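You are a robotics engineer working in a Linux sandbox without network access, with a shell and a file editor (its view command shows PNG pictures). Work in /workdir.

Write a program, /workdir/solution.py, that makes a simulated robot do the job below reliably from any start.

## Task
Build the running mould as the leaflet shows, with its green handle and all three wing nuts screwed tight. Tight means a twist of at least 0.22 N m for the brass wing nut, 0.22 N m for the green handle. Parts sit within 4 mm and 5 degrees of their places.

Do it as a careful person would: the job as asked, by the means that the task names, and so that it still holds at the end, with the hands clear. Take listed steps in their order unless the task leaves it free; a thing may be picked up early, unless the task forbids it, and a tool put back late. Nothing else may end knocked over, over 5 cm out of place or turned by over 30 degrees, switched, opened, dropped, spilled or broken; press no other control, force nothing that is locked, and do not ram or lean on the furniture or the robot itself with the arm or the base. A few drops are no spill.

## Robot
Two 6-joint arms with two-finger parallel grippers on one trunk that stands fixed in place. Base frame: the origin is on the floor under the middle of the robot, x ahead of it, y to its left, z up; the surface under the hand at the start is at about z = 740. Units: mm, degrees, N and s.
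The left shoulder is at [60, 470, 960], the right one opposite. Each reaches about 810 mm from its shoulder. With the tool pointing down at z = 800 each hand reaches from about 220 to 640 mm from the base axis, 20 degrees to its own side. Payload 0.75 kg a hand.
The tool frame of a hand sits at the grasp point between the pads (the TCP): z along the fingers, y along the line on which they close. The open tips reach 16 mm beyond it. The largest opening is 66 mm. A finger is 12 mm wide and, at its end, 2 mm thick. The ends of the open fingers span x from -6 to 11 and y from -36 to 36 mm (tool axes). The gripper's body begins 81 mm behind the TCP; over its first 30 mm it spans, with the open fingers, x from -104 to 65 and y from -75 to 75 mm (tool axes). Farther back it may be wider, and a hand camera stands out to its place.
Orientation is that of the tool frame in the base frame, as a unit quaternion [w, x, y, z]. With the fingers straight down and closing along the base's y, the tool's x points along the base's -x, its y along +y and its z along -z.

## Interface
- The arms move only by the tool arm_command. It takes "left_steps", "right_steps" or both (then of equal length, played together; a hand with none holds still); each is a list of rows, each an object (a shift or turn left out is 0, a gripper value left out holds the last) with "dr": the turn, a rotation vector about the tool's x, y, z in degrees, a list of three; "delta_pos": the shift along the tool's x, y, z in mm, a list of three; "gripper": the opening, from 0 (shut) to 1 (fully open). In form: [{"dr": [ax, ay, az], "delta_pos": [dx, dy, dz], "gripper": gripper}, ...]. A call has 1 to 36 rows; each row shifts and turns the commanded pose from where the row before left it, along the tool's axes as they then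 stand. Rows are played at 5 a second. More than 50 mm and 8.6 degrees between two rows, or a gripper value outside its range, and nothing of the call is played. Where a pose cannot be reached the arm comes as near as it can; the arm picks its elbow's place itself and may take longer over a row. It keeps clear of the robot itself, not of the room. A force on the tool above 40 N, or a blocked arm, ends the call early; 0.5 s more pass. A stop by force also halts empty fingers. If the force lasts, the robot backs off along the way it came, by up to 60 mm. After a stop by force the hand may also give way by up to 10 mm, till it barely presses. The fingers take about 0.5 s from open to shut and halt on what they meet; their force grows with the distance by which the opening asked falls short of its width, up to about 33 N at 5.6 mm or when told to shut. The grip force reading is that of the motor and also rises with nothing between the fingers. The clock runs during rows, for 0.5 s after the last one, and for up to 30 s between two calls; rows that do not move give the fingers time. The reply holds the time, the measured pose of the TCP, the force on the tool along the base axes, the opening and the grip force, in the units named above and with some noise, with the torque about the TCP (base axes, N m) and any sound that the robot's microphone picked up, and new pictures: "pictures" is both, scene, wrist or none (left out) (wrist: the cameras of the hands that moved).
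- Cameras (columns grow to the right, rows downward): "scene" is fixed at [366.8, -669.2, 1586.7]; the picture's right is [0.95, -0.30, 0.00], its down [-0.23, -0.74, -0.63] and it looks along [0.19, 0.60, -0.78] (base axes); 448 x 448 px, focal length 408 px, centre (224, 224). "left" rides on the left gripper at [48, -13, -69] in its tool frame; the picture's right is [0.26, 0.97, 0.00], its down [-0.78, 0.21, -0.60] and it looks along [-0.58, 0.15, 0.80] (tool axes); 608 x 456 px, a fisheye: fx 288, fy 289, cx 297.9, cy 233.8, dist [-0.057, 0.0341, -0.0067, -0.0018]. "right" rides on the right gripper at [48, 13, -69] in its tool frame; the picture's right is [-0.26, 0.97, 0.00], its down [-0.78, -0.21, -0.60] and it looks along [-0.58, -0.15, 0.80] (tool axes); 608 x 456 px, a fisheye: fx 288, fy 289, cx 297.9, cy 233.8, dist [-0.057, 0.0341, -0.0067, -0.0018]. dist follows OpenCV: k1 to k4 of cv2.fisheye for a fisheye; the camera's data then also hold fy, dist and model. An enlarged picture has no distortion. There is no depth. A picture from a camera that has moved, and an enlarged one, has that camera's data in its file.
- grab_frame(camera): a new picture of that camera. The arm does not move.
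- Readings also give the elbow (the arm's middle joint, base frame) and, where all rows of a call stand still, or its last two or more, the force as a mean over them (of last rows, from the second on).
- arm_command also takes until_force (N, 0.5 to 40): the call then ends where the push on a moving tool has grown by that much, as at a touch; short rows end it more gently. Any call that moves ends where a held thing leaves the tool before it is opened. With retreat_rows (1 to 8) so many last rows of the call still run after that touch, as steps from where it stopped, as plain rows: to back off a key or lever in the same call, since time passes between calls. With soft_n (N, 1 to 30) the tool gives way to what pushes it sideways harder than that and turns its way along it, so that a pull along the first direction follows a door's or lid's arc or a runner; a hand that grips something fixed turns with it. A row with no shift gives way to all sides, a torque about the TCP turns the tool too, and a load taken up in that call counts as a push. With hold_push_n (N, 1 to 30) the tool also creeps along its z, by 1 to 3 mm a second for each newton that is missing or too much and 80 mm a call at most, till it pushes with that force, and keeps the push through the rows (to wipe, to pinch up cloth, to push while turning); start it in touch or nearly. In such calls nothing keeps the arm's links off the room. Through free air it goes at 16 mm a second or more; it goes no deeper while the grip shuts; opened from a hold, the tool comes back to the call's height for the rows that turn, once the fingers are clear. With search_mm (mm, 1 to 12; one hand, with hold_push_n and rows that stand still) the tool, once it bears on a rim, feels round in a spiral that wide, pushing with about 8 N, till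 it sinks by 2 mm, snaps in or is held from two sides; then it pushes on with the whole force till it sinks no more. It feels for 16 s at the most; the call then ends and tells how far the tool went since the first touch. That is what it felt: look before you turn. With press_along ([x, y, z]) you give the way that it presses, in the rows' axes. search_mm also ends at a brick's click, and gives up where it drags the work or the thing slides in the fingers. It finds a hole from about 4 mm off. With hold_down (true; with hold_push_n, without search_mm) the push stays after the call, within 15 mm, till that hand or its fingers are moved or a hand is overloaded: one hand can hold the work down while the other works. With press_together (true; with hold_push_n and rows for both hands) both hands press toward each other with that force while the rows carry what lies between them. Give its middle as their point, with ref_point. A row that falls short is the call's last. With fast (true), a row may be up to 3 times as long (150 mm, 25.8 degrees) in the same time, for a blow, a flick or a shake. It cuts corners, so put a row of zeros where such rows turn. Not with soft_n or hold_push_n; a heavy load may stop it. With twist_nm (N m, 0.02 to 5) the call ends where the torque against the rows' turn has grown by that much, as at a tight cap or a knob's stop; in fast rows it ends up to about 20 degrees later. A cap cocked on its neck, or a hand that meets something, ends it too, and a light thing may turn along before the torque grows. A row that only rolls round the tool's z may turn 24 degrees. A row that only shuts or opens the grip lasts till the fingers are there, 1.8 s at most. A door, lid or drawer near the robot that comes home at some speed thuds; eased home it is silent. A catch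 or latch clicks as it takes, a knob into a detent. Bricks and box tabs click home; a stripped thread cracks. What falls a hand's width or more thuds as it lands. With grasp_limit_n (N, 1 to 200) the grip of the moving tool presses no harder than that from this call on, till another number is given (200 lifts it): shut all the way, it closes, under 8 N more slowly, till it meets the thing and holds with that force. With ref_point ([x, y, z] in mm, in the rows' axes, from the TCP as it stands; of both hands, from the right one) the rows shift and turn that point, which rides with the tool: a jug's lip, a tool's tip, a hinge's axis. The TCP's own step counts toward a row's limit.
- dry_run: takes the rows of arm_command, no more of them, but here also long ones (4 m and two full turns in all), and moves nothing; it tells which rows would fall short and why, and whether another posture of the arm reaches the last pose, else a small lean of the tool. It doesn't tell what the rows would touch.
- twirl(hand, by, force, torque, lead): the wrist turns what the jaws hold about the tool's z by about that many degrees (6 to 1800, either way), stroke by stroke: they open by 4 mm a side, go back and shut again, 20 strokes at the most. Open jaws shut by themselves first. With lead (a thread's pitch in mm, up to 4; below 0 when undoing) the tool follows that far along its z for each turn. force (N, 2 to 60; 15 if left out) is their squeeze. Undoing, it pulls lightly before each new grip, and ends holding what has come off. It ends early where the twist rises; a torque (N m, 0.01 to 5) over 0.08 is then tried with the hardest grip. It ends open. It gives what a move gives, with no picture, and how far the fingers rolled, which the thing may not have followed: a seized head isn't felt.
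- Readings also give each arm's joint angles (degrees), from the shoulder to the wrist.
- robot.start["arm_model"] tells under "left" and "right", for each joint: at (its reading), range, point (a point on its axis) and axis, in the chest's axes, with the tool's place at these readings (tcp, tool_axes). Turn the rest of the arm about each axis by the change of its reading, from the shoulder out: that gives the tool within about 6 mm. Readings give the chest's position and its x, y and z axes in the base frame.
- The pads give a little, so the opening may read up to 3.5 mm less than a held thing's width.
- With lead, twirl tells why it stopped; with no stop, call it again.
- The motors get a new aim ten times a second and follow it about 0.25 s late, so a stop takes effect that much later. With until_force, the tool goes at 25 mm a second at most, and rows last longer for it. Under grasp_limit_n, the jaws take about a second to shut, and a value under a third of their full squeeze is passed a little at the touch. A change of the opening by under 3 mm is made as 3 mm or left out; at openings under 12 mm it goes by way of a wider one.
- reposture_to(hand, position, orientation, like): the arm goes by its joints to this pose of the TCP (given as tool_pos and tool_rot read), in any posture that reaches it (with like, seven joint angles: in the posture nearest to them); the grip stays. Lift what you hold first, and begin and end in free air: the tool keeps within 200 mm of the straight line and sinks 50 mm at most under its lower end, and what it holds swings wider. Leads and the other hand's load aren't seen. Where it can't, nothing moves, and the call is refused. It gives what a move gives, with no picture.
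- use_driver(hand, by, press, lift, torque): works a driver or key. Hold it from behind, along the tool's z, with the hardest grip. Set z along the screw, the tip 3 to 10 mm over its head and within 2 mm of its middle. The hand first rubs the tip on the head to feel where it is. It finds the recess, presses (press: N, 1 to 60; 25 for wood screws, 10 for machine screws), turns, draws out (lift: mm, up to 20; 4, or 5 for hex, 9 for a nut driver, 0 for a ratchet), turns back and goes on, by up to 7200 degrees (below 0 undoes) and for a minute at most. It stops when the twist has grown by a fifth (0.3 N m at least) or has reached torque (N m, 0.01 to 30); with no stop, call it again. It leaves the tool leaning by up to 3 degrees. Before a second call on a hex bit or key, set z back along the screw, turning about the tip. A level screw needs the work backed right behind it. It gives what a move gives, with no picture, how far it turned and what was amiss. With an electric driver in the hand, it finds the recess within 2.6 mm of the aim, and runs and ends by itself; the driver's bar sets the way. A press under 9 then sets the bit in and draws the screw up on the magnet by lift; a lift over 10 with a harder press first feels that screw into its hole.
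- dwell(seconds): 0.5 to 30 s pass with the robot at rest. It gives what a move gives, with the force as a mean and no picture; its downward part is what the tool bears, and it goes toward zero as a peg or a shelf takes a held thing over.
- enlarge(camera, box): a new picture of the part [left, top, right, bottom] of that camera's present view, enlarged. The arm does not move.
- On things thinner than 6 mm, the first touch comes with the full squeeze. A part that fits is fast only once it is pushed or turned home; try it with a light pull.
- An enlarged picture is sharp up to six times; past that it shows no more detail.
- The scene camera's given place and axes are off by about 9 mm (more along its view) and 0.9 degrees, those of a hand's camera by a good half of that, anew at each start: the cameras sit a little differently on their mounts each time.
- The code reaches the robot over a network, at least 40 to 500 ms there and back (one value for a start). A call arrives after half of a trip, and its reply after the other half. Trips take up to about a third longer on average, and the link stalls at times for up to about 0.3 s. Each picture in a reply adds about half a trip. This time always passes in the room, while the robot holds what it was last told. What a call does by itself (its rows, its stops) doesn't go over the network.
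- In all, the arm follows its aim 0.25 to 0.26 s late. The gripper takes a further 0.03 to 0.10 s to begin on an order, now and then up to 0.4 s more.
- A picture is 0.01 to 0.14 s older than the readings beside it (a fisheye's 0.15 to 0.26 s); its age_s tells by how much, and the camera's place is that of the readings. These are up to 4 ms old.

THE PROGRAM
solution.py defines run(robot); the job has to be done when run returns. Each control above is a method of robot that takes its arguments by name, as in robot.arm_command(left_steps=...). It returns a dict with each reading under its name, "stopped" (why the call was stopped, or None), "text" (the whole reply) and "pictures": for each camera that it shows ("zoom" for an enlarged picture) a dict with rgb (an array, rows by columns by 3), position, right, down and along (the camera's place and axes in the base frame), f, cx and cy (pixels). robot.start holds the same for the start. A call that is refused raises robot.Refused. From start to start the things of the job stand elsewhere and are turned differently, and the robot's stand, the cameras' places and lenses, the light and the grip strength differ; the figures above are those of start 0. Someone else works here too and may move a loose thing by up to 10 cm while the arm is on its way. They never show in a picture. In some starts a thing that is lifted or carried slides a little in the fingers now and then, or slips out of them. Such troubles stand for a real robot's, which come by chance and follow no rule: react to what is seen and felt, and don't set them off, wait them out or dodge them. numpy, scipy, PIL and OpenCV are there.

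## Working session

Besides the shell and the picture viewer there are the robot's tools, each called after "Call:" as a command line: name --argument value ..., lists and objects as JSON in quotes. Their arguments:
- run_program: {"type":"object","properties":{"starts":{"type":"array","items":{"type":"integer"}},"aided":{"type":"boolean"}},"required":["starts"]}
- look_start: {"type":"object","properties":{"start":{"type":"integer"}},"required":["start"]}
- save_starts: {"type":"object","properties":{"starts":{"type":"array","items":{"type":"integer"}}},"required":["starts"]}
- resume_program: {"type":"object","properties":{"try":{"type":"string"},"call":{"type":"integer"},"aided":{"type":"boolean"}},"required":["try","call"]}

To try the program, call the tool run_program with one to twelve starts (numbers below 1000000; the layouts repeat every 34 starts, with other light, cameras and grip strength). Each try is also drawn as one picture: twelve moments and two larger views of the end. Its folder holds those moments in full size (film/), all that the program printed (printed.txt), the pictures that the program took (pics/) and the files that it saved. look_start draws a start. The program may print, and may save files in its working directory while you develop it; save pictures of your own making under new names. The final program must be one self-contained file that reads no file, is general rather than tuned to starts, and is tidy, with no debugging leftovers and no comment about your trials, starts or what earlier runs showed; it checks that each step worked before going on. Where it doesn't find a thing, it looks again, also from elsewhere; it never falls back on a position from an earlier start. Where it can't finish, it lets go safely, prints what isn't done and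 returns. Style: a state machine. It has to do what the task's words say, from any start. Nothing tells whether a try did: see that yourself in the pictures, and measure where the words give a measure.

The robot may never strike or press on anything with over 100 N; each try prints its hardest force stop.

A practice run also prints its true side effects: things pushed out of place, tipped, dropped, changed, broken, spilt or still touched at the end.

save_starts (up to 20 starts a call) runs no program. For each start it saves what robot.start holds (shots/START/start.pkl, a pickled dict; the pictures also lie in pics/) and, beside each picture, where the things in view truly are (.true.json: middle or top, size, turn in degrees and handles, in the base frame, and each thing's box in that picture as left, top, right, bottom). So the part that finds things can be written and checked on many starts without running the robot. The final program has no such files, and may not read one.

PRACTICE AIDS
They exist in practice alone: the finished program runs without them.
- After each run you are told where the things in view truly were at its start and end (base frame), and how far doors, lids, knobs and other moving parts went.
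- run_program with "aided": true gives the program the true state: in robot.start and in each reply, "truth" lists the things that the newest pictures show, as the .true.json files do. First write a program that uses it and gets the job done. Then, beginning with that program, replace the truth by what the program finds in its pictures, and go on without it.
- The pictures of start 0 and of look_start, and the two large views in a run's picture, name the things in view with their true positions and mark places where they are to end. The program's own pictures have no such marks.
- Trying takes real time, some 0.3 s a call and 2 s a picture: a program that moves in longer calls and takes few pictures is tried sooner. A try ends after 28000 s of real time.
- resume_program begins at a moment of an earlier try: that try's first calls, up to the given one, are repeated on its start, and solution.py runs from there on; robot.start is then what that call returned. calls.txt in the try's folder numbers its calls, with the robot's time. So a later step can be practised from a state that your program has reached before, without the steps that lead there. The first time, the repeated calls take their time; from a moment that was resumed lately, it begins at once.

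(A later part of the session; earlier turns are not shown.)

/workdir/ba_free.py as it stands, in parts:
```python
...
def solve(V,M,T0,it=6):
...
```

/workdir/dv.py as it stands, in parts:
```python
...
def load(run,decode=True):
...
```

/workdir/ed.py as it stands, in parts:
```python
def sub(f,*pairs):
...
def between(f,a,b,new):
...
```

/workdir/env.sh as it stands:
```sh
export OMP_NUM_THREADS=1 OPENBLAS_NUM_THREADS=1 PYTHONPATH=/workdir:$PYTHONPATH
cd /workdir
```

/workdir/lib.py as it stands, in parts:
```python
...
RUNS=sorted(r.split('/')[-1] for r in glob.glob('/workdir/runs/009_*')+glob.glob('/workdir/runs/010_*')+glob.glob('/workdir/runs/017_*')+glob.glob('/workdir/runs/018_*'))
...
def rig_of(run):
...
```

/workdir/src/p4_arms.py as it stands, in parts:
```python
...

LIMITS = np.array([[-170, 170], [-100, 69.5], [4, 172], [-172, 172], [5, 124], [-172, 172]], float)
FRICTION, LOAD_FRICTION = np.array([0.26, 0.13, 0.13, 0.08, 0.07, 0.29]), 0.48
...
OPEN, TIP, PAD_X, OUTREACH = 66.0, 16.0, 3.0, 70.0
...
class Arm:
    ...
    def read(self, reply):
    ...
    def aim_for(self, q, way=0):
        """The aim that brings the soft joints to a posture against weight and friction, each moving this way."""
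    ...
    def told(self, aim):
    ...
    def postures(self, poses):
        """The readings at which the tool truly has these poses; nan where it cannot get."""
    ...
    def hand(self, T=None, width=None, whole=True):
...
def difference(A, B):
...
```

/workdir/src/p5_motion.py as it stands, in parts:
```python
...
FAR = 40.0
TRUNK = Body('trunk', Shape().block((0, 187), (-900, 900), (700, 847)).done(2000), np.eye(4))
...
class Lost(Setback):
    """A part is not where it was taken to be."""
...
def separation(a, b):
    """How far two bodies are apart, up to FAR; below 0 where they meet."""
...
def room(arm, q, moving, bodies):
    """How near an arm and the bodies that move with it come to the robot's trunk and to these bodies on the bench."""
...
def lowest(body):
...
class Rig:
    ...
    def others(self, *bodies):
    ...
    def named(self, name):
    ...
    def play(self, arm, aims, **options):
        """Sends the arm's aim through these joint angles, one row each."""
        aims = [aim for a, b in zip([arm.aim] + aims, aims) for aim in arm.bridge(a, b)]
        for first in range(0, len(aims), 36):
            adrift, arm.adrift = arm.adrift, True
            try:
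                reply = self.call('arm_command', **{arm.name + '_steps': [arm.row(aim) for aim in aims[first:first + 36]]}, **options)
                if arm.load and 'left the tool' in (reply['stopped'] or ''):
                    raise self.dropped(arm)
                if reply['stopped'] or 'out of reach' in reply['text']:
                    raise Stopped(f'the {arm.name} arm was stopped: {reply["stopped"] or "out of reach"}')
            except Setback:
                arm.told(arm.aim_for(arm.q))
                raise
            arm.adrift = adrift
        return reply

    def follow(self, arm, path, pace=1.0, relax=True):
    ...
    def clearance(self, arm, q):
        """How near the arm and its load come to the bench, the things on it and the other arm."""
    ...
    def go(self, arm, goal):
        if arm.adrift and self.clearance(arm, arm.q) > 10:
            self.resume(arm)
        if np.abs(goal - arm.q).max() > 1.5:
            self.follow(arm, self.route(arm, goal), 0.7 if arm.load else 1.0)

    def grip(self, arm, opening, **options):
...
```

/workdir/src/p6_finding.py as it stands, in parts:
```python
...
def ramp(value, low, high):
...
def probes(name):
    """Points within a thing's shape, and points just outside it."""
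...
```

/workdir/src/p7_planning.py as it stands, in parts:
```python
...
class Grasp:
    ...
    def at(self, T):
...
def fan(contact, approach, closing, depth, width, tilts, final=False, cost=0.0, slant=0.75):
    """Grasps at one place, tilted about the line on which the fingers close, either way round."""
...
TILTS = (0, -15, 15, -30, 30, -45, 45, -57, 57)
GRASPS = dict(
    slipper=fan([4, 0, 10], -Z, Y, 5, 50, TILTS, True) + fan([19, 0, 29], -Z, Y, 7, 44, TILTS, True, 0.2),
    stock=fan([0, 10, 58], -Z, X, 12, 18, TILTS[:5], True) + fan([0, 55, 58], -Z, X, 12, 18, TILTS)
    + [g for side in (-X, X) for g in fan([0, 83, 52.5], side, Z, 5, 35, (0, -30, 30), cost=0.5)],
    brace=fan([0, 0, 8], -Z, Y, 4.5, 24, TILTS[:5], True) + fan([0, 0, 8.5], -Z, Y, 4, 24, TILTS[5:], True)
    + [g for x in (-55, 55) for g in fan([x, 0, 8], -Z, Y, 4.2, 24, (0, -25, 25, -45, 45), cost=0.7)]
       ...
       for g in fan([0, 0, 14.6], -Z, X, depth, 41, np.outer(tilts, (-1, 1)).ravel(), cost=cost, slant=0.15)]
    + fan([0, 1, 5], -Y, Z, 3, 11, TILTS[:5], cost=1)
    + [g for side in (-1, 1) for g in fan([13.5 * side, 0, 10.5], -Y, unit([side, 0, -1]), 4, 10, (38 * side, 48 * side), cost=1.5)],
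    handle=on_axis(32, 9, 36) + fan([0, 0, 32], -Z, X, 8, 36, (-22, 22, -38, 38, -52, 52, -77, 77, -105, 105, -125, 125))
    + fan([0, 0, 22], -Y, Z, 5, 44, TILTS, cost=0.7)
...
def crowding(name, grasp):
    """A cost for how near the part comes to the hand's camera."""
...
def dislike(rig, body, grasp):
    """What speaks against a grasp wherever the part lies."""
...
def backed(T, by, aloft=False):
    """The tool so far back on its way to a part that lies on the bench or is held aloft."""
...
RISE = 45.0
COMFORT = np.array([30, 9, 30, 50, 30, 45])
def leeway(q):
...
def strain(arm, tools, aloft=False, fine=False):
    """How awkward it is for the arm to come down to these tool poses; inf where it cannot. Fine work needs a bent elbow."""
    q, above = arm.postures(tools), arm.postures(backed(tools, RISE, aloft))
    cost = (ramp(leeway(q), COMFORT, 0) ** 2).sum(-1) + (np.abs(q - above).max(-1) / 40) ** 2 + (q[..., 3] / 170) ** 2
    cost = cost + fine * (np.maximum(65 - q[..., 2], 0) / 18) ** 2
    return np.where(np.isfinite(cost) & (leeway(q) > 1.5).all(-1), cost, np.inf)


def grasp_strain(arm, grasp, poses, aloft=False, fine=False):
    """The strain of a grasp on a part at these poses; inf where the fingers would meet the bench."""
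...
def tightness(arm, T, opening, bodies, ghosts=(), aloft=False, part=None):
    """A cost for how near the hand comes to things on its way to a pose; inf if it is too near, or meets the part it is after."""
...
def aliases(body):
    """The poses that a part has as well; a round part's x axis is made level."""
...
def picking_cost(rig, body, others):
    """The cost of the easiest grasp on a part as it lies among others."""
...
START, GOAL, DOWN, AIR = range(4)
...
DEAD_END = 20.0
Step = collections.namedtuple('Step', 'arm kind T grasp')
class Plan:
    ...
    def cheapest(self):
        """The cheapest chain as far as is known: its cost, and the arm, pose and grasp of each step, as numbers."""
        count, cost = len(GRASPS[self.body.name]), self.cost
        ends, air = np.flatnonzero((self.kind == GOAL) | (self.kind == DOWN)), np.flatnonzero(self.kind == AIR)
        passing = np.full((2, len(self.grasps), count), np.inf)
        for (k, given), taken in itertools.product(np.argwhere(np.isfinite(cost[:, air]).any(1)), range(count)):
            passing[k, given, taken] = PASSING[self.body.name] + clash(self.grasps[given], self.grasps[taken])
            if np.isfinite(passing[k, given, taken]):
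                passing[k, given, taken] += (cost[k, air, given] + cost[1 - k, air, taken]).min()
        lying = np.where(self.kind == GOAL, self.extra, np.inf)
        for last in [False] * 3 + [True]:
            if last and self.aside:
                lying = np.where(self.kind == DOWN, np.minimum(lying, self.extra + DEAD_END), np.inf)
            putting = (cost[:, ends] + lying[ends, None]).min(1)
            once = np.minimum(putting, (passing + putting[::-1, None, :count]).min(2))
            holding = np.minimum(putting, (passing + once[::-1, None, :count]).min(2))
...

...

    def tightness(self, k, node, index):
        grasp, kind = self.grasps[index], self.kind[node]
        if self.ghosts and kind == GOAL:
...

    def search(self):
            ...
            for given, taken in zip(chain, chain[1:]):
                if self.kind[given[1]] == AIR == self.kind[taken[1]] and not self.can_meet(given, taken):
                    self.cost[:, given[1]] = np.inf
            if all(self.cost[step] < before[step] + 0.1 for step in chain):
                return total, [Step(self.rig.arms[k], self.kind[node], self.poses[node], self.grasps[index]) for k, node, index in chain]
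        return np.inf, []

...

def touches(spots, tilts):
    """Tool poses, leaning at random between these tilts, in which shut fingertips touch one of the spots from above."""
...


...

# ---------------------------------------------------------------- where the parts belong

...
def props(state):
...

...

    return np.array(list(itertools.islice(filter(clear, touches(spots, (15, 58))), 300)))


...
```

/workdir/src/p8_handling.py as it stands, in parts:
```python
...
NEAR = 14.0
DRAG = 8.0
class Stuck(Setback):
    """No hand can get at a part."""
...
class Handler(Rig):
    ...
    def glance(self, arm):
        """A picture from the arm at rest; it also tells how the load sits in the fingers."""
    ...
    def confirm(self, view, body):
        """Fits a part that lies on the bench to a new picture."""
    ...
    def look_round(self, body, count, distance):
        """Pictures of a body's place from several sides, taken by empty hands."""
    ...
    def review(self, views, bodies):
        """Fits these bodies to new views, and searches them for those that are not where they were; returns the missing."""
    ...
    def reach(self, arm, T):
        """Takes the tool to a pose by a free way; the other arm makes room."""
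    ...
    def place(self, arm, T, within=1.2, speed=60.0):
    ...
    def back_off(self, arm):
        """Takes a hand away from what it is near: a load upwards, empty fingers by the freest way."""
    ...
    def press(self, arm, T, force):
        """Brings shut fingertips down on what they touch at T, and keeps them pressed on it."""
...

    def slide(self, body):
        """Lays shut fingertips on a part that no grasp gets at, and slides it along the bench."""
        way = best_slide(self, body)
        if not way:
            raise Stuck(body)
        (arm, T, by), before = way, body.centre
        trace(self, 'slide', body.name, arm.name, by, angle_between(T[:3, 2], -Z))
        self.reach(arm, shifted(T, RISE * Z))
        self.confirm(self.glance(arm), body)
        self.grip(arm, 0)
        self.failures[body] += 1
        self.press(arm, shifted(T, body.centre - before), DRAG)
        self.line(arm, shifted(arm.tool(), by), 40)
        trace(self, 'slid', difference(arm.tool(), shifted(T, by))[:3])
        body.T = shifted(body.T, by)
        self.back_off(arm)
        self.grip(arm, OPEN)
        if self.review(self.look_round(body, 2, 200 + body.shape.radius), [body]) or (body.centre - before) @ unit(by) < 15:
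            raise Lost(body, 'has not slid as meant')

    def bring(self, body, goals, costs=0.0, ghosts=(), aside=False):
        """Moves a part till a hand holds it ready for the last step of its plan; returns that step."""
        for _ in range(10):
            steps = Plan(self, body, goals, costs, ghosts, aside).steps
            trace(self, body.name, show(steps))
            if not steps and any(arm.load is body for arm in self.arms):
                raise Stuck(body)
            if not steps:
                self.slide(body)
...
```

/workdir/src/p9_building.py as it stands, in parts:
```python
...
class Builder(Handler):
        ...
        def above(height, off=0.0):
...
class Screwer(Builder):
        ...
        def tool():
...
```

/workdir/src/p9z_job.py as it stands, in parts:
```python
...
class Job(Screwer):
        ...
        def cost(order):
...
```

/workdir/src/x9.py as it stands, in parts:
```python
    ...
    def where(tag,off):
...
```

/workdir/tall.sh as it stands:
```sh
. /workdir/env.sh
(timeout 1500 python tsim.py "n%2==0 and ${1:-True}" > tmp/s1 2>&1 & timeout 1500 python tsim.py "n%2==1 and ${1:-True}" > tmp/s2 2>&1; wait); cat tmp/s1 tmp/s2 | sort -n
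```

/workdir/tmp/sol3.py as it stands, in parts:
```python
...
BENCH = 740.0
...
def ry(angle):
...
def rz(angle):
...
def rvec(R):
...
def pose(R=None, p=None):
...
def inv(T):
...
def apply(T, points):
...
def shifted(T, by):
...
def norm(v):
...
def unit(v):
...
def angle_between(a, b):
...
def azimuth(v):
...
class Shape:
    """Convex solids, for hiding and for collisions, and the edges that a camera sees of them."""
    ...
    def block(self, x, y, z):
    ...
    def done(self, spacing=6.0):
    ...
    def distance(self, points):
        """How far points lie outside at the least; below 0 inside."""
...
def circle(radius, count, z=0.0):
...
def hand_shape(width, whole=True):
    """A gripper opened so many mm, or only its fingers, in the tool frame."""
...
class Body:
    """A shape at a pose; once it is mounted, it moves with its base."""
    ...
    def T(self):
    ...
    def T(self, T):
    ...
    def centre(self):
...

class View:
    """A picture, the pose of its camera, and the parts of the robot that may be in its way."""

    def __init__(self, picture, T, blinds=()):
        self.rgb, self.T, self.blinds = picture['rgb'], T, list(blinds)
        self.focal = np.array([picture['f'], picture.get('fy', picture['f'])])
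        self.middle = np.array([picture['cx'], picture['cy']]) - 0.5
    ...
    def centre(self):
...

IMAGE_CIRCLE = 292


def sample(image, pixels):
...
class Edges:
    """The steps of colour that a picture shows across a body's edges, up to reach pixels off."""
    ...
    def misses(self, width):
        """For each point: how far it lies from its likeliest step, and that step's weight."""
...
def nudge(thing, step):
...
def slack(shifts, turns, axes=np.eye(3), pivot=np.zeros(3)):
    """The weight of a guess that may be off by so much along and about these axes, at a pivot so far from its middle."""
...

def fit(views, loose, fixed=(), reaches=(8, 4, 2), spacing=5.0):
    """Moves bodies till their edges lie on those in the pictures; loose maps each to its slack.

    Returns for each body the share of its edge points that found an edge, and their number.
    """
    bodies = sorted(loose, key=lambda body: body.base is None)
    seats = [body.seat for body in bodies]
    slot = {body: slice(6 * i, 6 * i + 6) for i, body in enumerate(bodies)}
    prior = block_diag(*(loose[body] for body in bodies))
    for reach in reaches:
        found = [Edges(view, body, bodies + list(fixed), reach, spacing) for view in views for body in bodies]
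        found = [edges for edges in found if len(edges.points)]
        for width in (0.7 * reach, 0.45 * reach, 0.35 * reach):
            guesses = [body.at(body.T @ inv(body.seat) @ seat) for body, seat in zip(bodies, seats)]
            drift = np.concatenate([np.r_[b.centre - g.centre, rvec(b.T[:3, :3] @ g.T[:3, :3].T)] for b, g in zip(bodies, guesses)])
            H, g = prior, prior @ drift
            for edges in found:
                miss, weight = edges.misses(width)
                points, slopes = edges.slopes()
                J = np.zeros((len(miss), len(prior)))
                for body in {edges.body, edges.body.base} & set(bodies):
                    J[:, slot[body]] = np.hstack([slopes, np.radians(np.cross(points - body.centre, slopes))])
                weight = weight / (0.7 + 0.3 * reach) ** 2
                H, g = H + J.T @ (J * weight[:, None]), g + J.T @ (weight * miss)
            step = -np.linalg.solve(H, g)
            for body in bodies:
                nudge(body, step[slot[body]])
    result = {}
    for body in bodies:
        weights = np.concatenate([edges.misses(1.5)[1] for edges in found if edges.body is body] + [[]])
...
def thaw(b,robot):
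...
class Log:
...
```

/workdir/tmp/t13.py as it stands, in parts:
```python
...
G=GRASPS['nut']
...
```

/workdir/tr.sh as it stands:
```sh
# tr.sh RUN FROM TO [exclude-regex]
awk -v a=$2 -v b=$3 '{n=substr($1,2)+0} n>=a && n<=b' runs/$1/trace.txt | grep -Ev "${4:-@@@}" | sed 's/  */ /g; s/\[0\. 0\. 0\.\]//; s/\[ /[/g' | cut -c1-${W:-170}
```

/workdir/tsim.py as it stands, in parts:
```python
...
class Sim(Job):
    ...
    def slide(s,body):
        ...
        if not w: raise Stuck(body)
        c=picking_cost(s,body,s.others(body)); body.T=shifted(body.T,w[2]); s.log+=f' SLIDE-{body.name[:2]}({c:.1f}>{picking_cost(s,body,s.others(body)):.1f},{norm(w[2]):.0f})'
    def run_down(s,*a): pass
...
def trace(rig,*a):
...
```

```bash
. /workdir/env.sh; cd /workdir; cat > t_drift.py <<'EOF'
from lib import *
run=sys.argv[1]; side=int(sys.argv[2]); L=dv.load(run,False); name=('left','right')[side]; acc=[]; a,b=map(int,sys.argv[3].split('-'))
for i,d in enumerate(L[:-1]):
    if not a<=d['_n']<=b: continue
    if d['_name']=='reposture_to' and d['_kw']['hand']==name: print(d['_n'],'reposture')
    rows=d['_kw'].get(name+'_steps') if d['_name']=='arm_command' else None
    if rows and d.get('stopped'): print(d['_n'],'stop',d['stopped'][:60])
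    if rows and len(rows)>2 and L[i+1].get('_before'):
        rig=thaw(L[i+1]['_before'],Log.__new__(Log)); arm=rig.arms[side]
        if not arm.push: acc.append((d['_n'],arm.aim-arm.aim_for(arm.q),arm.q))
        if len(acc)==int(sys.argv[4]): print(acc[0][0],acc[-1][0],np.median([x[1] for x in acc],0),arm.q.round()); acc=[]
EOF
timeout 300 python t_drift.py 043_start1 1 0-2200 20
```

```text
3 reposture
4 132 [-0.02  0.01 -0.03  0.04 -0.08 -0.06] [  50.   44.   98. -110.   13.  122.]
133 167 [ 0.02  0.    0.01  0.05 -0.04  0.16] [ 43.  37. 113.  73.  46.  39.]
168 809 [-0.01  0.03  0.05 -0.03 -0.01  0.08] [  61.   45.   51.  -51.   49. -146.]
812 999 [-0.    0.   -0.04  0.    0.03  0.06] [45. 44. 80. -0. 55. 72.]
1000 1495 [ 0.02  0.   -0.01  0.02  0.01  0.1 ] [ 47.  51.  67.   1.  62. -47.]
1496 1711 [ 0.02  0.01 -0.01 -0.03 -0.06  0.02] [-30. -35. 120.  -0.  90.   0.]
1712 1830 [ 0.45  1.12 -0.67 -0.96  0.05  0.78] [53. 42. 65. 44. 52. 95.]
1831 1960 [ 0.11  0.92 -0.56 -1.02  0.05  0.13] [-32. -35. 121.   1.  90.  -2.]
1963 2010 [-0.07  0.54 -0.07 -1.44  0.2   0.6 ] [ 33.  18. 134.   3.  26. -30.]
2011 2094 [ 0.1   0.69 -0.51 -1.31  0.19  0.59] [ 35.  20. 126.  -2.  43. 156.]
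2095 2169 [ 0.    0.65 -0.43 -1.36  0.34  0.46] [ 10.  16.  83.   7.  57. 140.]
```

```bash
. /workdir/env.sh; cd /workdir
cat > e1.py <<'EOF'
from ed import *
sub('p5','''            except Setback:
                arm.told(arm.aim_for(arm.q))
                raise
''','''            except Setback:
                for each in self.arms:
                    each.push, each.adrift = 0.0, True
                    each.told(each.aim_for(each.q))
                raise
''','''        """Sends the arm's aim through these joint angles, one row each."""''','''        """Sends the arm's aim through these joint angles, one row each. A stop makes both arms lose their aims."""''',
'''        if arm.adrift and self.clearance(arm, arm.q) > 10:''','''        if (arm.adrift or np.abs(arm.aim - arm.aim_for(arm.q)).max() > 1.3) and self.clearance(arm, arm.q) > 10:''')
between('p7',"        lying = np.where(self.kind == GOAL, self.extra, np.inf)\n","    def tightness(self, k, node, index):",'''        lying, legs = np.where(self.kind == GOAL, self.extra, np.inf), []
        for first in [False] * 3 + [True]:
            if first and self.aside:
                lying = np.where(self.kind == DOWN, np.minimum(lying, self.extra + DEAD_END), np.inf)
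            putting = (cost[:, ends] + lying[ends, None]).min(1)
            once = np.minimum(putting, (passing + putting[::-1, None, :count]).min(2))
            holding = np.minimum(putting, (passing + once[::-1, None, :count]).min(2))
            legs.append((lying, putting, once, holding))
            lying = np.where(self.kind == GOAL, lying, self.extra + 2 + (cost + holding[:, None])[..., :count].min((0, 2)))

        node, chain = lying[self.kind == START].argmin(), []
        total = lying[node] if self.holder is None else holding[self.holder, count]
        for lying, putting, once, holding in legs[::-1] if np.isfinite(total) else []:
            if chain or self.holder is None:
                k, index = np.unravel_index((cost[:, node] + holding)[:, :count].argmin(), (2, count))
                chain.append((k, node, index))
            else:
                k, index = self.holder, count
            for now, then in ((holding, once), (once, putting)):
                if now[k, index] < putting[k, index]:
                    taken = (passing[k, index] + then[1 - k, :count]).argmin()
                    node = air[(cost[k, air, index] + cost[1 - k, air, taken]).argmin()]
                    chain += [(k, node, index), (1 - k, node, taken)]
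                    k, index = 1 - k, taken
            node = ends[(cost[k, ends, index] + lying[ends]).argmin()]
            chain.append((k, node, index))
            if self.kind[node] == GOAL or self.aside and lying[node] == self.extra[node] + DEAD_END:
                break
        return total, chain

''')
sub('p7','''                return total, [Step(self.rig.arms[k], self.kind[node], self.poses[node], self.grasps[index]) for k, node, index in chain]
''','''                steps = [Step(self.rig.arms[k], self.kind[node], self.poses[node], self.grasps[index]) for k, node, index in chain]
                return total, steps[:[step.kind for step in steps].index(DOWN) + 1] if self.aside and steps else steps
''','''            if self.kind[given[1]] == AIR == self.kind[taken[1]] and not''','''            if self.kind[given[1]] == AIR and given[0] != taken[0] and not''',
'''    + fan([0, 1, 5], -Y, Z, 3, 11, TILTS[:5], cost=1)
''','''    + fan([0, 1, 5], -Y, Z, 3, 11, TILTS[:5], cost=1) + fan([0, 4, 4.6], -Y, Z, 3, 9.5, TILTS[:3], cost=1.4)
''','''(-22, 22, -38, 38, -52, 52, -77, 77, -105, 105, -125, 125))''','''np.outer((22, 38, 52, 77, 105, 125, 150, 170), (-1, 1)).ravel())''')
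EOF
cat ed.py; python e1.py
cat > t_n.py <<'EOF'
from lib import *
for run in RUNS:
    rig=rig_of(run); out=[]
    for b in rig.bodies:
        if b.name in GRASPS:
            c=picking_cost(rig,b,rig.others(b))
            if c>3.5:
                near=min(rig.others(b)+[TRUNK],key=lambda o:separation(b,o)); arm=rig.arms[int(b.centre[1]<0)]; o=(b.centre-arm.shoulder)[:2]
                out.append(f'{b.name[:4]} {c:.1f}/{picking_cost(rig,b,[]):.1f} ({b.centre[0]:.0f},{b.centre[1]:.0f}) r{norm(o):.0f} '+(f'a{(azimuth(b.T[:3,2])-azimuth(o)+180)%360-180:.0f} ' if b.name=='nut' else '')+f'{near.name[:4]}{separation(b,near):.0f}')
    if out: print(run.split('start')[1],' | '.join(out))
EOF
timeout 500 python t_n.py
```

```text
def sub(f,*pairs):
    f='/workdir/src/'+f if '/' not in f else f
    import glob; f=glob.glob(f+'*')[0] if not f.endswith('.py') else f
    s=open(f).read()
    for a,b in zip(pairs[::2],pairs[1::2]):
        assert s.count(a)==1,(f,a,s.count(a)); s=s.replace(a,b)
    open(f,'w').write(s)
def between(f,a,b,new):
    import glob; f=glob.glob('/workdir/src/'+f+'*')[0]
    s=open(f).read(); i=s.index(a); j=s.index(b,i) if b else len(s); open(f,'w').write(s[:i]+new+s[j:])
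2 brac inf/inf (257,-372) r220 leaf40
3 brac inf/inf (615,-123) r654 leaf40
4 nut inf/inf (785,-391) r729 a-99 leaf40
5 temp inf/0.3 (519,246) r511 rest1
6 brac inf/inf (683,-308) r643 leaf40
7 brac inf/inf (705,-326) r661 leaf25 | temp inf/0.1 (432,272) r421 rest11
10 nut inf/inf (738,-284) r703 a-77 leaf28
11 nut inf/2.6 (581,-43) r673 a48 leaf40
13 temp inf/0.0 (622,374) r570 rest14
14 brac inf/inf (249,-136) r383 leaf40 | temp inf/0.1 (351,429) r294 rest7
15 temp inf/0.1 (491,550) r438 rest13
16 nut inf/inf (719,-248) r696 a-68 leaf40
17 brac inf/inf (230,-288) r250 trun14
20 brac 3.7/2.4 (561,98) r624 leaf40 | temp inf/0.0 (506,277) r486 stoc3
21 slip inf/inf (576,-64) r657 leaf40
23 brac inf/2.2 (600,54) r682 nut24
26 brac inf/inf (691,-447) r631 leaf40
28 temp inf/0.1 (390,193) r431 rest8
29 temp inf/0.1 (485,359) r439 rest5
```

```bash
. /workdir/env.sh; cd /workdir; cat > t_n2.py <<'EOF'
from lib import *
for run in RUNS:
    n=int(run.split('start')[1])
    if n not in (2,6,7,14,17,26,3,21): continue
    rig=rig_of(run)
    for b in rig.named('brace')+rig.named('slipper'):
        if not np.isfinite(picking_cost(rig,b,[])):
            P=aliases(b); C=np.array([[grasp_strain(a,g,P) for g in GRASPS[b.name]] for a in rig.arms])
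            print(n,b.name,b.T[:3,3],b.T[:3,2],azimuth(b.T[:3,0]),lowest(b),np.isfinite(C).sum(),[round(float(dislike(rig,b,GRASPS[b.name][g])),1) for k,g,p in np.argwhere(np.isfinite(C))][:8])
            for k,g,p in np.argwhere(np.isfinite(C))[:4]:
                a=rig.arms[k]; G=GRASPS[b.name][g]; T=P[p]@G.T
                print('   ',k,g,[ (round(separation(a.hand(backed(T,x),G.opening),b),1),round(room(a,a.postures(backed(T,x)),[a.hand(backed(T,x),G.opening)],[]),1)) for x in (0,20,45)])
EOF
timeout 500 python t_n2.py; grep -h "^\(2\|6\|7\|14\|17\|26\) " tmp/s_all | cut -c1-300
```

```text
2 brace [ 256.86 -371.72  740.3 ] [ 0. -0.  1.] -94.25202084919621 0.18816761831590156 26 [0.0, 0.0, 0.1, 0.1, 0.1, 0.1, 0.8, 0.2]
    1 0 [(8.2, -10.8), (11.9, 6.8), (36.9, 20.7)]
    1 1 [(8.2, -10.1), (11.9, 6.8), (36.9, 21.1)]
    1 2 [(8.2, -8.1), (9.8, -3.7), (31.7, 21.2)]
    1 3 [(8.2, -8.3), (10.2, -3.9), (31.7, 18.7)]
3 brace [ 615.09 -123.37  740.11] [-0.01 -0.    1.  ] -61.622844150612146 -0.034584609667717814 0 []
6 brace [ 682.84 -308.28  739.87] [-0.01  0.    1.  ] 99.11164768050963 -0.37033272689177466 0 []
7 brace [ 705.44 -326.34  739.89] [-0.01  0.    1.  ] 96.44860399671876 -0.40621522891353834 0 []
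14 brace [ 248.74 -136.35  740.17] [-0.01  0.    1.  ] 87.84658770632608 0.040850712530527744 38 [0.1, 0.1, 0.2, 0.8, 2.9, 3.7, 0.7, 0.7]
    0 4 [(8.2, -16.0), (10.2, -7.1), (31.7, 14.2)]
    0 5 [(8.2, -16.1), (9.8, -4.6), (31.7, 14.2)]
    0 8 [(8.0, -15.7), (8.7, -14.5), (29.9, -0.3)]
    0 9 [(8.0, -15.7), (8.6, -14.5), (29.9, 4.7)]
17 brace [ 230.12 -287.53  740.21] [0.01 0.   1.  ] -80.13749694931364 0.03414272381905903 25 [0.0, 0.0, 0.1, 0.1, 0.1, 0.1, 0.8, 0.2]
    1 0 [(8.2, -12.8), (11.9, -7.0), (36.9, -2.1)]
    1 1 [(8.2, -12.8), (11.9, -7.9), (36.9, -2.9)]
    1 2 [(8.2, -23.4), (9.8, -9.9), (31.7, -5.6)]
    1 3 [(8.2, -26.0), (10.2, -10.7), (31.7, -6.6)]
21 slipper [576.48 -64.38 739.95] [-0.  0.  1.] -101.57735576160944 -0.15273239632404056 9 [2.8, inf, 2.5, inf, 1.3, inf, 1.4, inf]
    1 8 [(-27.0, 40.0), (-10.9, 40.0), (10.3, 40.0)]
    1 9 [(-13.7, 40.0), (-13.8, 40.0), (-0.3, 40.0)]
    1 12 [(-26.4, 40.0), (-22.0, 40.0), (-4.4, 40.0)]
    1 13 [(-26.4, 40.0), (-18.5, 40.0), (-13.9, 40.0)]
26 brace [ 690.82 -447.12  739.89] [-0.01 -0.    1.  ] 91.74355248199603 -0.29579735788513517 0 []
2 33s [380.  60.] -160  sl3 SLIDE-br(inf>0.1,50) nu~8 | st2l te6Hr ha7ddl[1.2] br3r br2r nu10ddddl[0.6] nu5ddr[0.2] nu8ddddr[0.3]
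6 33s [340. -60.] -100  nu~10 sl6 SLIDE-br(inf>0.0,80) | st5l te5Hr ha5ddr[0.2] br3r br2r nu5ddl[0.1] nu5ddr[0.1] nu9ddddr[1.1]
7 85s [360. -60.] -110  sl3 SLIDE-te(inf>0.0,50) SLIDE-br(inf>0.0,120) nu~9 nu~11 | st3l te5Hr ha5ddr[0.2] br3r br2r nu6ddl[0.1] nu2r[0.1] nu5ddr[1.2]
14 94s [320.   0.] 140  ha~8 SLIDE-br(inf>0.1,50) br~5 sl3 SLIDE-te(inf>0.1,50) | st2l te5Hr ha2r[0.2] br2r br2r nu8ddddr[0.1] nu6ddl[0.1] nu5ddr[0.1]
17 34s [340. 100.] 180  sl3 ha~8 SLIDE-br(inf>0.1,50) | st2l te6Hr ha5ddl[1.3] br2r br2r nu11ddddl[0.1] nu11Hl[0.1] nu7ddddr[0.1]
26 31s [300. -60.] -100  sl3 SLIDE-br(inf>0.1,50) nu~10 | st3l te4l ha5ddr[0.2] br2r br2r nu7ddr[0.1] nu5ddr[0.1] nu11ddddr[0.1]
```

```bash
. /workdir/env.sh; cd /workdir; grep -A6 -H "\] slide " runs/0{36,37,38,39,40,41,42,43}_*/trace.txt 2>/dev/null | grep -v confirm | sed 's/runs\///; s/\/trace.txt//' | cut -c1-150 | head -70
```

```text
038_start0:[209] slide handle right [-80.   0.   0.] 43.92
038_start0-[216] pressing [-0.1   0.04 -2.99] 43.92
038_start0-[217] slid [ -3.77  -2.09 -13.58]
038_start0-[226] doubt handle 0.00 0.50 [138.71   3.51   1.22  -1.34   0.37 172.31]
038_start0-[226] == STOCK
038_start0-[226] stock lS(428,204|t30) lG(347,-81|t30)
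--
038_start0:[409] slide handle right [-35.36 -35.36   0.  ] 49.08
038_start0-[414] == RECOVER
038_start0-[492] doubt leaflet 0.50 0.49 [ 0.13 -0.09 -0.01  0.11 -0.17  0.04]
038_start0-[492] doubt handle 0.27 0.66 [ -63.59    3.57   -0.51    2.23   -2.12 -178.56]
038_start0-[492] == HANDLE
--
038_start0:[492] slide handle right [-30.61 -73.91   0.  ] 47.67
038_start0-[499] pressing [ 0.33 -0.45 -0.54] 47.67
038_start0-[500] slid [-4.95 -0.37 -9.  ]
038_start0-[509] doubt handle 0.00 0.62 [29.9  66.37 -1.52  0.83 -1.58 -7.47]
038_start0-[509] Lost screw_on:2415>bring:1932>slide:1922 : the handle has not slid as meant
038_start0-[509] == RECOVER
--
038_start0:[589] slide handle right [-30.61 -73.91   0.  ] 47.67
038_start0-[596] pressing [ 0.35 -1.15 -2.23] 47.67
038_start0-[597] slid [ -3.94  -1.24 -13.33]
038_start0-[606] doubt handle 0.00 0.65 [28.36 65.87 -1.33  0.53 -0.98 -8.59]
038_start0-[606] Lost screw_on:2415>bring:1932>slide:1922 : the handle has not slid as meant
038_start0-[606] == GIVE_UP
--
038_start17:[122] slide brace right [50.  0.  0.] 43.77
038_start17-[129] pressing [ 0.87  0.68 -0.17] 43.77
038_start17-[130] slid [0.22 2.07 0.13]
038_start17-[139] doubt brace 0.07 0.80 [ -8.49   2.52   0.05  -0.03  -0.1  -19.68]
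038_start17-[139] == STOCK
038_start17-[139] stock lS(408,269|t0) lG(340,92|t0)
--
038_start3:[100] slide brace right [ -61.23 -147.82    0.  ] 34.63
038_start3-[108] pressing [1.75 0.75 0.09] 34.63
038_start3-[109] slid [ 2.05  2.79 -0.09]
038_start3-[118] doubt brace 0.45 0.79 [-3.86  8.76 -0.02  0.01  0.01 -0.77]
038_start3-[118] nut rS(469,-243|t24) rD(500,-550|t25)
--
043_start13:[101] slide template left [ 0. 50.  0.] 14.71
043_start13-[109] pressing [ 3.07 -1.35  1.33] 14.71
043_start13-[110] slid [ 5.21 -7.55  1.52]
043_start13-[119] doubt template 0.10 0.70 [ -3.96  19.7    2.25  -1.54   0.88 -18.39]
043_start13-[119] == STOCK
043_start13-[119] stock lS(486,166|t0) lG(308,61|t0)
--
043_start4:[124] slide template left [46.19 19.13  0.  ] 4.73
043_start4-[132] pressing [-0.24 -0.62  1.64] 4.73
043_start4-[133] slid [-1.47 -4.2   1.41]
043_start4-[142] template lS(523,425|t22) lD(552,445|t21)
--
043_start4:[193] slide nut right [-160.    0.    0.] 53.86
043_start4-[200] pressing [0.81 0.74 0.22] 53.86
043_start4-[201] slid [-0.69  1.44 -7.63]
043_start4-[210] doubt nut 0.00 0.60 [158.89  -7.4    3.65  30.69  -1.88  -7.18]
043_start4-[210] Lost set_slipper:2507>make_room:2490>slide:1956 : the nut has not slid as meant
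043_start4-[210] == RECOVER
--
043_start4:[453] slide template left [ -0. -50.   0.] 10.97
043_start4-[460] pressing [ 2.35 -0.62  1.12] 10.97
043_start4-[461] slid [-2.7   0.92 -3.17]
043_start4-[470] doubt template 0.05 0.71 [ 1.22 49.99 -0.02  1.81 -0.85  0.32]
043_start4-[470] Lost put_on:2513>bring:1966>slide:1956 : the template has not slid as meant
043_start4-[470] == RECOVER
--
043_start4:[548] slide template left [ -0. -50.   0.] 10.97
043_start4-[555] pressing [ 1.98 -0.14  0.98] 10.97
043_start4-[556] slid [ 1.23  2.26 -3.04]
043_start4-[565] doubt template 0.04 0.71 [ 1.43 49.39  0.19  1.86 -1.11  0.36]
```

```bash
. /workdir/env.sh; cd /workdir; cat > e2.py <<'EOF'
from ed import *
between('p7','def touches(spots, tilts):','# ---------------------------------------------------------------- where the parts belong','''def touches(spots, tilts, random):
    """Tool poses, leaning at random between these tilts, in which shut fingertips touch one of the spots from above."""
    corners = hand_shape(0).corners
    while True:
        T = pose(rz(random.uniform(0, 360)) @ ry(180 - random.uniform(*tilts)) @ rz(random.uniform(0, 360))) @ pose(None, [-PAD_X, 0, -TIP])
        yield shifted(T, spots[random.integers(len(spots))] - apply(T, corners[corners[:, 2] == TIP])[:, 2].min() * Z)


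FACES = dict(slipper=[(Z, [60, 0, 17.6]), (Z, [-60, 0, 17.6])], stock=[(-X, [-9, 55, 50]), (X, [9, 55, 50])],
             brace=[(-Z, [0, 0, 0]), (Z, [0, 0, 11.6]), (Y, [0, 12, 6])], template=[(X, [11.5, 83, 50]), (-X, [9.5, 83, 42])])
WOODEN = ('slipper', 'stock', 'brace')
Slide = collections.namedtuple('Slide', 'arm T by pressing')


def slide_shifts(rig, body):
    """The shifts along the bench that take a part to where a hand can take it; the best first."""
    others, shifts, shares = rig.others(body), [], np.linspace(0, 1, 7)[1:]
    apart = np.array([separation(body, other) for other in others])
    for by in np.vstack([circle(length, 16) for length in (50, 80, 120, 160)]):
        way = [body.at(shifted(body.T, share * by)) for share in shares]
        clear = all((np.array([separation(twin, other) for other in others]) > np.minimum(apart + 0.2 * share * norm(by) - 1, 18)).all()
                    for twin, share in zip(way, shares))
        if clear and rig.bench.distance(apply(way[-1].T, body.shape.corners) + Z).max() < -10:
            barred = ramp(min((separation(way[-1], ghost) for ghost in rig.reserved), default=FAR), FAR, 20)
            shifts.append((picking_cost(rig, way[-1], others) + 2 * barred + norm(by) / 150, by))
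    return [by for cost, by in sorted(shifts, key=lambda shift: shift[0]) if np.isfinite(cost)]


def slide_poses(rig, body, by, pressing):
    """Tool poses in which shut fingertips press on a part's upper face, or stand ready to push it through its middle."""
    if pressing:
        faces = [apply(body.T, spot) for normal, spot in FACES.get(body.name, []) if body.T[2, :3] @ normal > 0.8]
        spots, probe, gaps = np.array(faces).reshape(-1, 3), 8 * Z, (3, FAR)
    else:
        line = apply(body.T, probes(body.name)[0]).mean(0) - np.outer(np.arange(-20, body.shape.radius + 40, 1.5), unit(by))
        spots, probe, gaps = np.vstack([np.insert(line[:, :2], 2, BENCH + z, 1) for z in (3.5, 6, 10)]), 0, (4, 9)
        spots = spots[np.abs(body.shape.distance(apply(inv(body.T), spots)) - 14) < 11]
    for T in itertools.islice(touches(spots, (0, 60), rig.random), min(600 * len(spots), 1500)):
        hand = Body('', hand_shape(0), shifted(T, probe))
        apart = separation(hand, body)
        if gaps[0] < apart < gaps[1] and (pressing or separation(hand.at(shifted(T, 3 * unit(by))), body) < apart - 1.6):
            yield T


def best_slide(rig, body):
    """How fingertips slide a part to where a hand can take it. Wood follows them if they press on it; the rest is better pushed."""
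    shifts, others = slide_shifts(rig, body)[:12], rig.others(body)
    for pressing, by in itertools.product((body.name in WOODEN, body.name not in WOODEN), shifts):
        tools = np.array(list(slide_poses(rig, body, by, pressing))).reshape(-1, 4, 4)
        options = [(cost, arm, T) for arm in rig.arms
                   for cost, T in zip(sum(strain(arm, shifted(tools, share * by), fine=True) for share in (0, 0.5, 1)), tools)]
        for cost, arm, T in sorted((option for option in options if np.isfinite(option[0])), key=lambda option: option[0])[:80]:
            if all(tightness(arm, shifted(T, share * by), 0, others, part=None if pressing or share else body) < 0.8 for share in (0, 0.3, 0.6, 1)):
                return Slide(arm, T, by, pressing)
    return None


''')
sub('p7','touches(spots, (15, 58))','touches(spots, (15, 58), np.random.default_rng(0))',
''' + fan([0, 4, 4.6], -Y, Z, 3, 9.5, TILTS[:3], cost=1.4)
''',''' + fan([0, 4, 4.6], -Y, Z, 3, 9.5, TILTS[:3], cost=1.4)
    + [g for side in (-1, 1) for g in fan([3 * side, 4.3, 4.6], -Y, Z, 3, 9.5, (44 * side, 52 * side), cost=1.6)]
''')
between('p8','    def slide(self, body):','    def bring(self','''    def slide(self, body):
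        """With shut fingertips, slides a part that no grasp gets at along the bench."""
        way = best_slide(self, body)
        if not way:
            raise Stuck(body)
        (arm, T, by, pressing), before = way, body.centre
        trace(self, 'slide', body.name, arm.name, by, angle_between(T[:3, 2], -Z), pressing)
        self.reach(arm, backed(T, RISE))
        self.confirm(self.glance(arm), body)
        self.grip(arm, 0)
        self.failures[body] += 1
        T = shifted(T, (body.centre - before) * [1, 1, 0])
        if pressing:
            self.press(arm, T, DRAG)
            self.line(arm, shifted(arm.tool(), by), 40)
        else:
            self.place(arm, backed(T, NEAR))
            self.place(arm, T, speed=30)
            self.line(arm, shifted(T, by + 8 * unit(by)), 40)
            self.line(arm, shifted(T, by))
        trace(self, 'slid', difference(arm.tool(), shifted(T, by))[:3])
        body.T = shifted(body.T, by)
        self.back_off(arm)
        self.grip(arm, OPEN)
        if self.review(self.look_round(body, 2, 200 + body.shape.radius), [body]):
            raise Lost(body, 'has not slid as meant')

''')
EOF
python e2.py; cat > t_s.py <<'EOF'
from lib import *
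for run in RUNS:
    n=int(run.split('start')[1])
    if n not in eval(sys.argv[1]): continue
    rig=rig_of(run); out=[]
    for b in rig.bodies:
        if b.name in GRASPS:
            c=picking_cost(rig,b,rig.others(b))
            if c>3.5:
                t=time.time(); w=best_slide(rig,b)
                out.append(f'{b.name[:4]} {c:.1f} up{b.T[2,:3]} '+(f'{w.arm.name} by{w.by.round()} along{unit(w.by)@b.T[:3,1]:.1f} tilt{angle_between(w.T[:3,2],-Z):.0f} press{w.pressing} at{apply(inv(b.T)@w.T,[3,0,16]).round()}' if w else 'NONE')+f' {time.time()-t:.0f}s')
    print(n,' | '.join(out),flush=True)
EOF
(timeout 550 python t_s.py "(4,5,7,10,11,13,14)" > tmp/s1 2>&1 & timeout 550 python t_s.py "(15,16,20,21,28,29,3,17)" > tmp/s2 2>&1; wait); cat tmp/s1 tmp/s2
```

```text
4 nut inf up[-0.02  1.    0.03] NONE 6s
5 temp inf up[0.86 0.   0.5 ] NONE 0s
7 brac inf up[-0.   -0.01  1.  ] right by[-111.   46.    0.] along0.9 tilt35 pressTrue at[-0. -0. 14.] 1s | temp inf up[ 0.94 -0.    0.34] left by[ 19. -46.   0.] along-0.4 tilt16 pressFalse at[ 14. 104.  18.] 1s
10 
11 nut inf up[ 0.02  1.   -0.05] right by[-35. -35.   0.] along-0.0 tilt40 pressFalse at[-26.   4.  37.] 1s
13 temp inf up[ 0.94 -0.    0.33] left by[ 0. 50.  0.] along-0.2 tilt18 pressFalse at[12. 93. 12.] 2s
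14 brac inf up[-0.   -0.01  1.  ] right by[ 35. -35.   0.] along-0.7 tilt41 pressTrue at[-0. -0. 15.] 2s | temp inf up[ 0.94 -0.    0.35] left by[19. 46.  0.] along0.3 tilt6 pressFalse at[10. 72. 15.] 2s
3 brac inf up[-0.    0.01  1.  ] right by[-57. -57.   0.] along-1.0 tilt27 pressTrue at[-0.  0. 14.] 1s
15 temp inf up[ 0.93 -0.    0.37] left by[35. 35.  0.] along0.4 tilt23 pressFalse at[15. 64.  9.] 2s
16 
17 brac inf up[-0.   -0.01  1.  ] right by[50.  0.  0.] along1.0 tilt57 pressTrue at[-0. -0. 16.] 2s
20 brac 3.7 up[-0.    0.01  1.  ] left by[-46.  19.   0.] along-1.0 tilt22 pressTrue at[-0.  0. 14.] 0s | temp inf up[ 0.95 -0.    0.32] NONE 0s
21 slip inf up[0. 0. 1.] right by[-57. -57.   0.] along-0.6 tilt31 pressTrue at[60.  0. 21.] 1s
28 temp inf up[0.95 0.   0.33] NONE 0s
29 temp inf up[0.83 0.01 0.56] NONE 0s
```

```bash
. /workdir/env.sh; cd /workdir; cat > t_n3.py <<'EOF'
from lib import *
for run in RUNS:
    n=int(run.split('start')[1])
    if n not in (4,10,16,11): continue
    rig=rig_of(run); b=max(rig.named('nut'),key=lambda b:picking_cost(rig,b,rig.others(b))); arm=rig.arms[1]
    print(n,b.centre,picking_cost(rig,b,rig.others(b)))
    for side in (-1,1):
        for g,t in zip(fan([3*side,4.3,4.6],-Y,Z,3,9.5,np.array((44,52,58,64))*side),np.repeat((44,52,58,64),2)):
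            T=b.T@g.T; q=arm.postures(T)
            if np.isfinite(q).all(): print('  ',side,t,q.round(),'low',round(lowest(arm.hand(T,g.opening)),1),'strain',strain(arm,T[None]),'crowd',round(crowding('nut',g),1),'sep',round(separation(arm.hand(T,g.opening),b),1),'room',round(room(arm,q,[arm.hand(T,g.opening)],rig.others(b)),1))
EOF
timeout 300 python t_n3.py
```

```text
4 [ 785.1  -391.18  747.27] inf
   1 52 [  10.   68.   47.  -40.   19. -141.] low -13.5 strain [inf] crowd 0.0 sep 1.2 room 20.7
   1 52 [ 10.  69.  46. -37.  21.  36.] low 4.9 strain [inf] crowd 0.0 sep 2.0 room 21.0
   1 58 [  10.   68.   53.  -76.   14. -105.] low -30.1 strain [1.44] crowd 0.0 sep 0.1 room 19.7
   1 58 [ 10.  68.  52. -71.  14.  70.] low -0.7 strain [1.4] crowd 0.0 sep 0.7 room 20.9
   1 64 [  10.   68.   57. -119.   16.  -62.] low -46.3 strain [inf] crowd 0.0 sep -0.0 room 16.5
   1 64 [  10.   68.   56. -116.   15.  115.] low -11.3 strain [1.66] crowd 0.0 sep 0.2 room 18.3
10 [ 738.15 -284.22  747.27] 2.1344619790587465
   1 44 [ 12.  63.  54.  28.  22. 143.] low 5.6 strain [0.44] crowd 0.0 sep 2.9 room 17.2
   1 44 [ 12.  64.  52.  26.  23. -35.] low 5.6 strain [0.31] crowd 0.0 sep 3.3 room 13.5
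   1 52 [ 12.  62.  62.  64.  13. 106.] low -14.0 strain [0.81] crowd 0.0 sep 1.2 room 16.5
   1 52 [ 12.  62.  61.  60.  13. -69.] low 5.4 strain [0.75] crowd 0.0 sep 2.0 room 25.2
   1 58 [ 11.  62.  66. 106.  13.  64.] low -30.6 strain [1.07] crowd 0.0 sep 0.1 room 15.1
   1 58 [  11.   62.   65.  102.   13. -112.] low -0.6 strain [1.06] crowd 0.0 sep 0.7 room 29.3
   1 64 [ 11.  63.  68. 132.  19.  39.] low -46.8 strain [1.03] crowd 0.0 sep -0.0 room 21.1
   1 64 [  11.   63.   68.  130.   19. -139.] low -11.2 strain [1.09] crowd 0.0 sep 0.2 room 30.8
11 [580.77 -43.03 747.46] inf
   -1 44 [ 50.  68.  43. -52.  52.  75.] low 5.4 strain [inf] crowd 0.0 sep 3.3 room -8.9
   -1 44 [  51.   68.   45.  -53.   51. -104.] low 5.4 strain [0.79] crowd 0.0 sep 2.9 room -26.2
   -1 52 [ 52.  67.  50. -66.  49.  89.] low 5.2 strain [0.72] crowd 0.0 sep 2.0 room -9.8
   -1 52 [ 52.  67.  51. -67.  48. -90.] low -14.2 strain [0.72] crowd 0.0 sep 1.2 room -26.8
   -1 58 [ 53.  67.  53. -77.  48.  99.] low -1.2 strain [0.82] crowd 0.0 sep 0.7 room -13.7
   -1 58 [ 53.  68.  54. -78.  48. -80.] low -30.8 strain [0.86] crowd 0.0 sep 0.1 room -26.8
   -1 64 [ 54.  69.  55. -87.  50. 108.] low -11.7 strain [inf] crowd 0.0 sep 0.2 room -28.1
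   -1 64 [ 54.  69.  56. -88.  50. -71.] low -47.0 strain [inf] crowd 0.0 sep -0.0 room -33.4
16 [ 719.48 -247.54  747.05] 2.0541672489662095
   1 44 [ 14.  62.  56.  44.  26. 117.] low 3.4 strain [0.23] crowd 0.0 sep 2.9 room 20.1
   1 44 [ 14.  63.  55.  42.  26. -61.] low 4.7 strain [0.23] crowd 0.0 sep 3.3 room 7.3
   1 52 [13. 62. 63. 77. 21. 84.] low -19.0 strain [0.49] crowd 0.0 sep 1.2 room 13.2
   1 52 [ 13.  62.  62.  74.  22. -93.] low 4.6 strain [0.47] crowd 0.0 sep 2.0 room -5.5
   1 58 [ 12.  63.  66. 102.  24.  59.] low -35.5 strain [0.6] crowd 0.0 sep 0.1 room 6.6
   1 58 [  12.   62.   65.  100.   23. -118.] low -4.4 strain [0.58] crowd 0.0 sep 0.7 room -10.8
   1 64 [ 12.  64.  68. 119.  29.  42.] low -51.5 strain [0.7] crowd 0.0 sep -0.0 room -1.3
   1 64 [  12.   63.   67.  117.   28. -136.] low -14.9 strain [0.7] crowd 0.0 sep 0.2 room -10.6
```

```bash
. /workdir/env.sh; cd /workdir; cat > t_n4.py <<'EOF'
from lib import *
s=pickle.load(open('shots/4/start.pkl','rb'))
m=s['arm_model']['right']; print([ (j['range']) for j in (m['joints'] if 'joints' in m else m)] if isinstance(m,dict) and 'joints' in m else m)
rig=rig_of(RUNS[4]); a=rig.arms[1]; q=np.array([10,68,47,-40,19,-141.]); print(a.aim_for(q)-q,a.errors[:6])
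print([rig_of(r).arms[1].errors[1].round(1) for r in RUNS])
EOF
timeout 300 python t_n4.py | cut -c1-900
```

```text
{'at': [33.54, 11.08, 0.0, 86.18, 0.01, 84.02, 33.3], 'range': [[-175.0, 175.0], [-104.0, 70.0], [0.0, 0.0], [2.0, 178.0], [-175.0, 175.0], [-105.0, 126.0], [-175.0, 175.0]], 'point': [[60.0, -470.0, -48.0], [60.0, -470.0, 0.0], [60.0, -470.0, 0.0], [156.8, -405.9, 283.0], [322.1, -296.3, 257.7], [404.8, -241.5, 245.1], [402.9, -242.7, 140.3]], 'axis': [[0.0, 0.0, 1.0], [-0.5525, 0.8335, 0.0], [0.0, 0.0, 0.0], [-0.5525, 0.8335, 0.0], [0.8268, 0.548, -0.1264], [-0.5525, 0.8335, 0.0001], [-0.0187, -0.0122, -0.9998]], 'slides': [False, False, False, False, False, False, False], 'tcp': [401.2, -243.9, 45.4], 'tool_axes': [[-0.9998, -0.0032, 0.0179], [-0.0034, 0.9999, -0.0122], [-0.0179, -0.0122, -0.9998]]}
[ 0.   -1.55 -0.61 -0.08 -0.13  0.  ] [ 0.09 -0.45  0.13  1.17 -1.57  4.97]
[np.float64(-0.5), np.float64(0.0), np.float64(0.0), np.float64(0.3), np.float64(-0.5), np.float64(0.1), np.float64(-0.3), np.float64(-0.2), np.float64(0.2), np.float64(0.0), np.float64(-0.1), np.float64(-0.5), np.float64(0.1), np.float64(-0.2), np.float64(-0.2), np.float64(-0.5), np.float64(0.5), np.float64(-0.0), np.float64(-0.2), np.float64(0.3), np.float64(0.0), np.float64(-0.3), np.float64(-0.0), np.float64(-0.2), np.float64(0.0), np.float64(0.2), np.float64(0.1), np.float64(-0.3), np.float64(-0.1), np.float64(-0.4), np.float64(0.5), np.float64(-0.2), np.float64(0.1), np.float64(0.3)]
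```

```bash
. /workdir/env.sh; cd /workdir; cat > e3.py <<'EOF'
from ed import *
sub('p4','[-100, 69.5]','[-100, 70]')
sub('p7','(leeway(q) > 1.5).all(-1)','(leeway(q) > COMFORT / 15).all(-1)',
'''        if gaps[0] < apart < gaps[1] and (pressing or separation(hand.at(shifted(T, 3 * unit(by))), body) < apart - 1.6):
            yield T
''','''        ahead = (separation(hand.at(shifted(T, 3 * unit(by) + rise * Z)), body) for rise in (0, 3))
        if gaps[0] < apart < gaps[1] and (pressing or next(ahead) < apart - 1.6 and next(ahead) < apart + 0.3):
            yield T
''')
sub('p3','''class View:
    """A picture, the pose of its camera, and the parts of the robot that may be in its way."""

    def __init__(self, picture, T, blinds=()):
        self.rgb, self.T, self.blinds = picture['rgb'], T, list(blinds)
''','''class View(Body):
    """A picture, the pose of its camera, and the parts of the robot that may be in its way."""

    def __init__(self, picture, T, blinds=()):
        super().__init__('camera', CAMERA, T)
        self.rgb, self.blinds = picture['rgb'], list(blinds)
''','IMAGE_CIRCLE = 292\n','IMAGE_CIRCLE = 292\nCAMERA = Shape().block(*[(-10, 10)] * 3).done()\n')
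between('p3','def fit(views','    result = {}','''def fit(views, loose, fixed=(), reaches=(8, 4, 2), spacing=5.0):
    """Moves bodies till their edges lie on those in the pictures; loose maps each, and any view that may move, to its slack.

    Returns for each body the share of its edge points that found an edge, and their number.
    """
    things = sorted(loose, key=lambda thing: thing.base is None)
    bodies, seats = [thing for thing in things if thing not in views], [thing.seat for thing in things]
    slot = {thing: slice(6 * i, 6 * i + 6) for i, thing in enumerate(things)}
    prior = block_diag(*(loose[thing] for thing in things))
    for reach in reaches:
        found = [Edges(view, body, bodies + list(fixed), reach, spacing) for view in views for body in bodies]
        found = [edges for edges in found if len(edges.points)]
        for width in (0.7 * reach, 0.45 * reach, 0.35 * reach):
            guesses = [thing.at(thing.T @ inv(thing.seat) @ seat) for thing, seat in zip(things, seats)]
            drift = np.concatenate([np.r_[t.centre - g.centre, rvec(t.T[:3, :3] @ g.T[:3, :3].T)] for t, g in zip(things, guesses)])
            H, g = prior, prior @ drift
            for edges in found:
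                miss, weight = edges.misses(width)
                points, slopes = edges.slopes()
                J = np.zeros((len(miss), len(prior)))
                for thing, way in ((edges.body, 1), (edges.body.base, 1), (edges.view, -1)):
                    if thing in slot:
                        J[:, slot[thing]] = way * np.hstack([slopes, np.radians(np.cross(points - thing.centre, slopes))])
                weight = weight / (0.7 + 0.3 * reach) ** 2
                H, g = H + J.T @ (J * weight[:, None]), g + J.T @ (weight * miss)
            step = -np.linalg.solve(H, g)
            for thing in things:
                nudge(thing, step[slot[thing]])
''')
EOF
python e3.py; python - <<'EOF'
import re
s=open('/workdir/tsim.py').read()
s=s.replace("body.T=shifted(body.T,w[2]); s.log+=f' SLIDE-{body.name[:2]}(","body.T=shifted(body.T,w[2]); s.failures[body]+=1; s.log+=f' {\"PRESS\" if w[3] else \"PUSH\"}-{body.name[:2]}(")
open('/workdir/tsim.py','w').write(s)
EOF
mkdir -p frozen; rm -rf frozen/*; (bash tall.sh "n in (4,5,7,10,11,13,14,15,16,20,28,29)" > tmp/s_a 2>&1 &) ; sleep 5; echo started
```

```text
started
```

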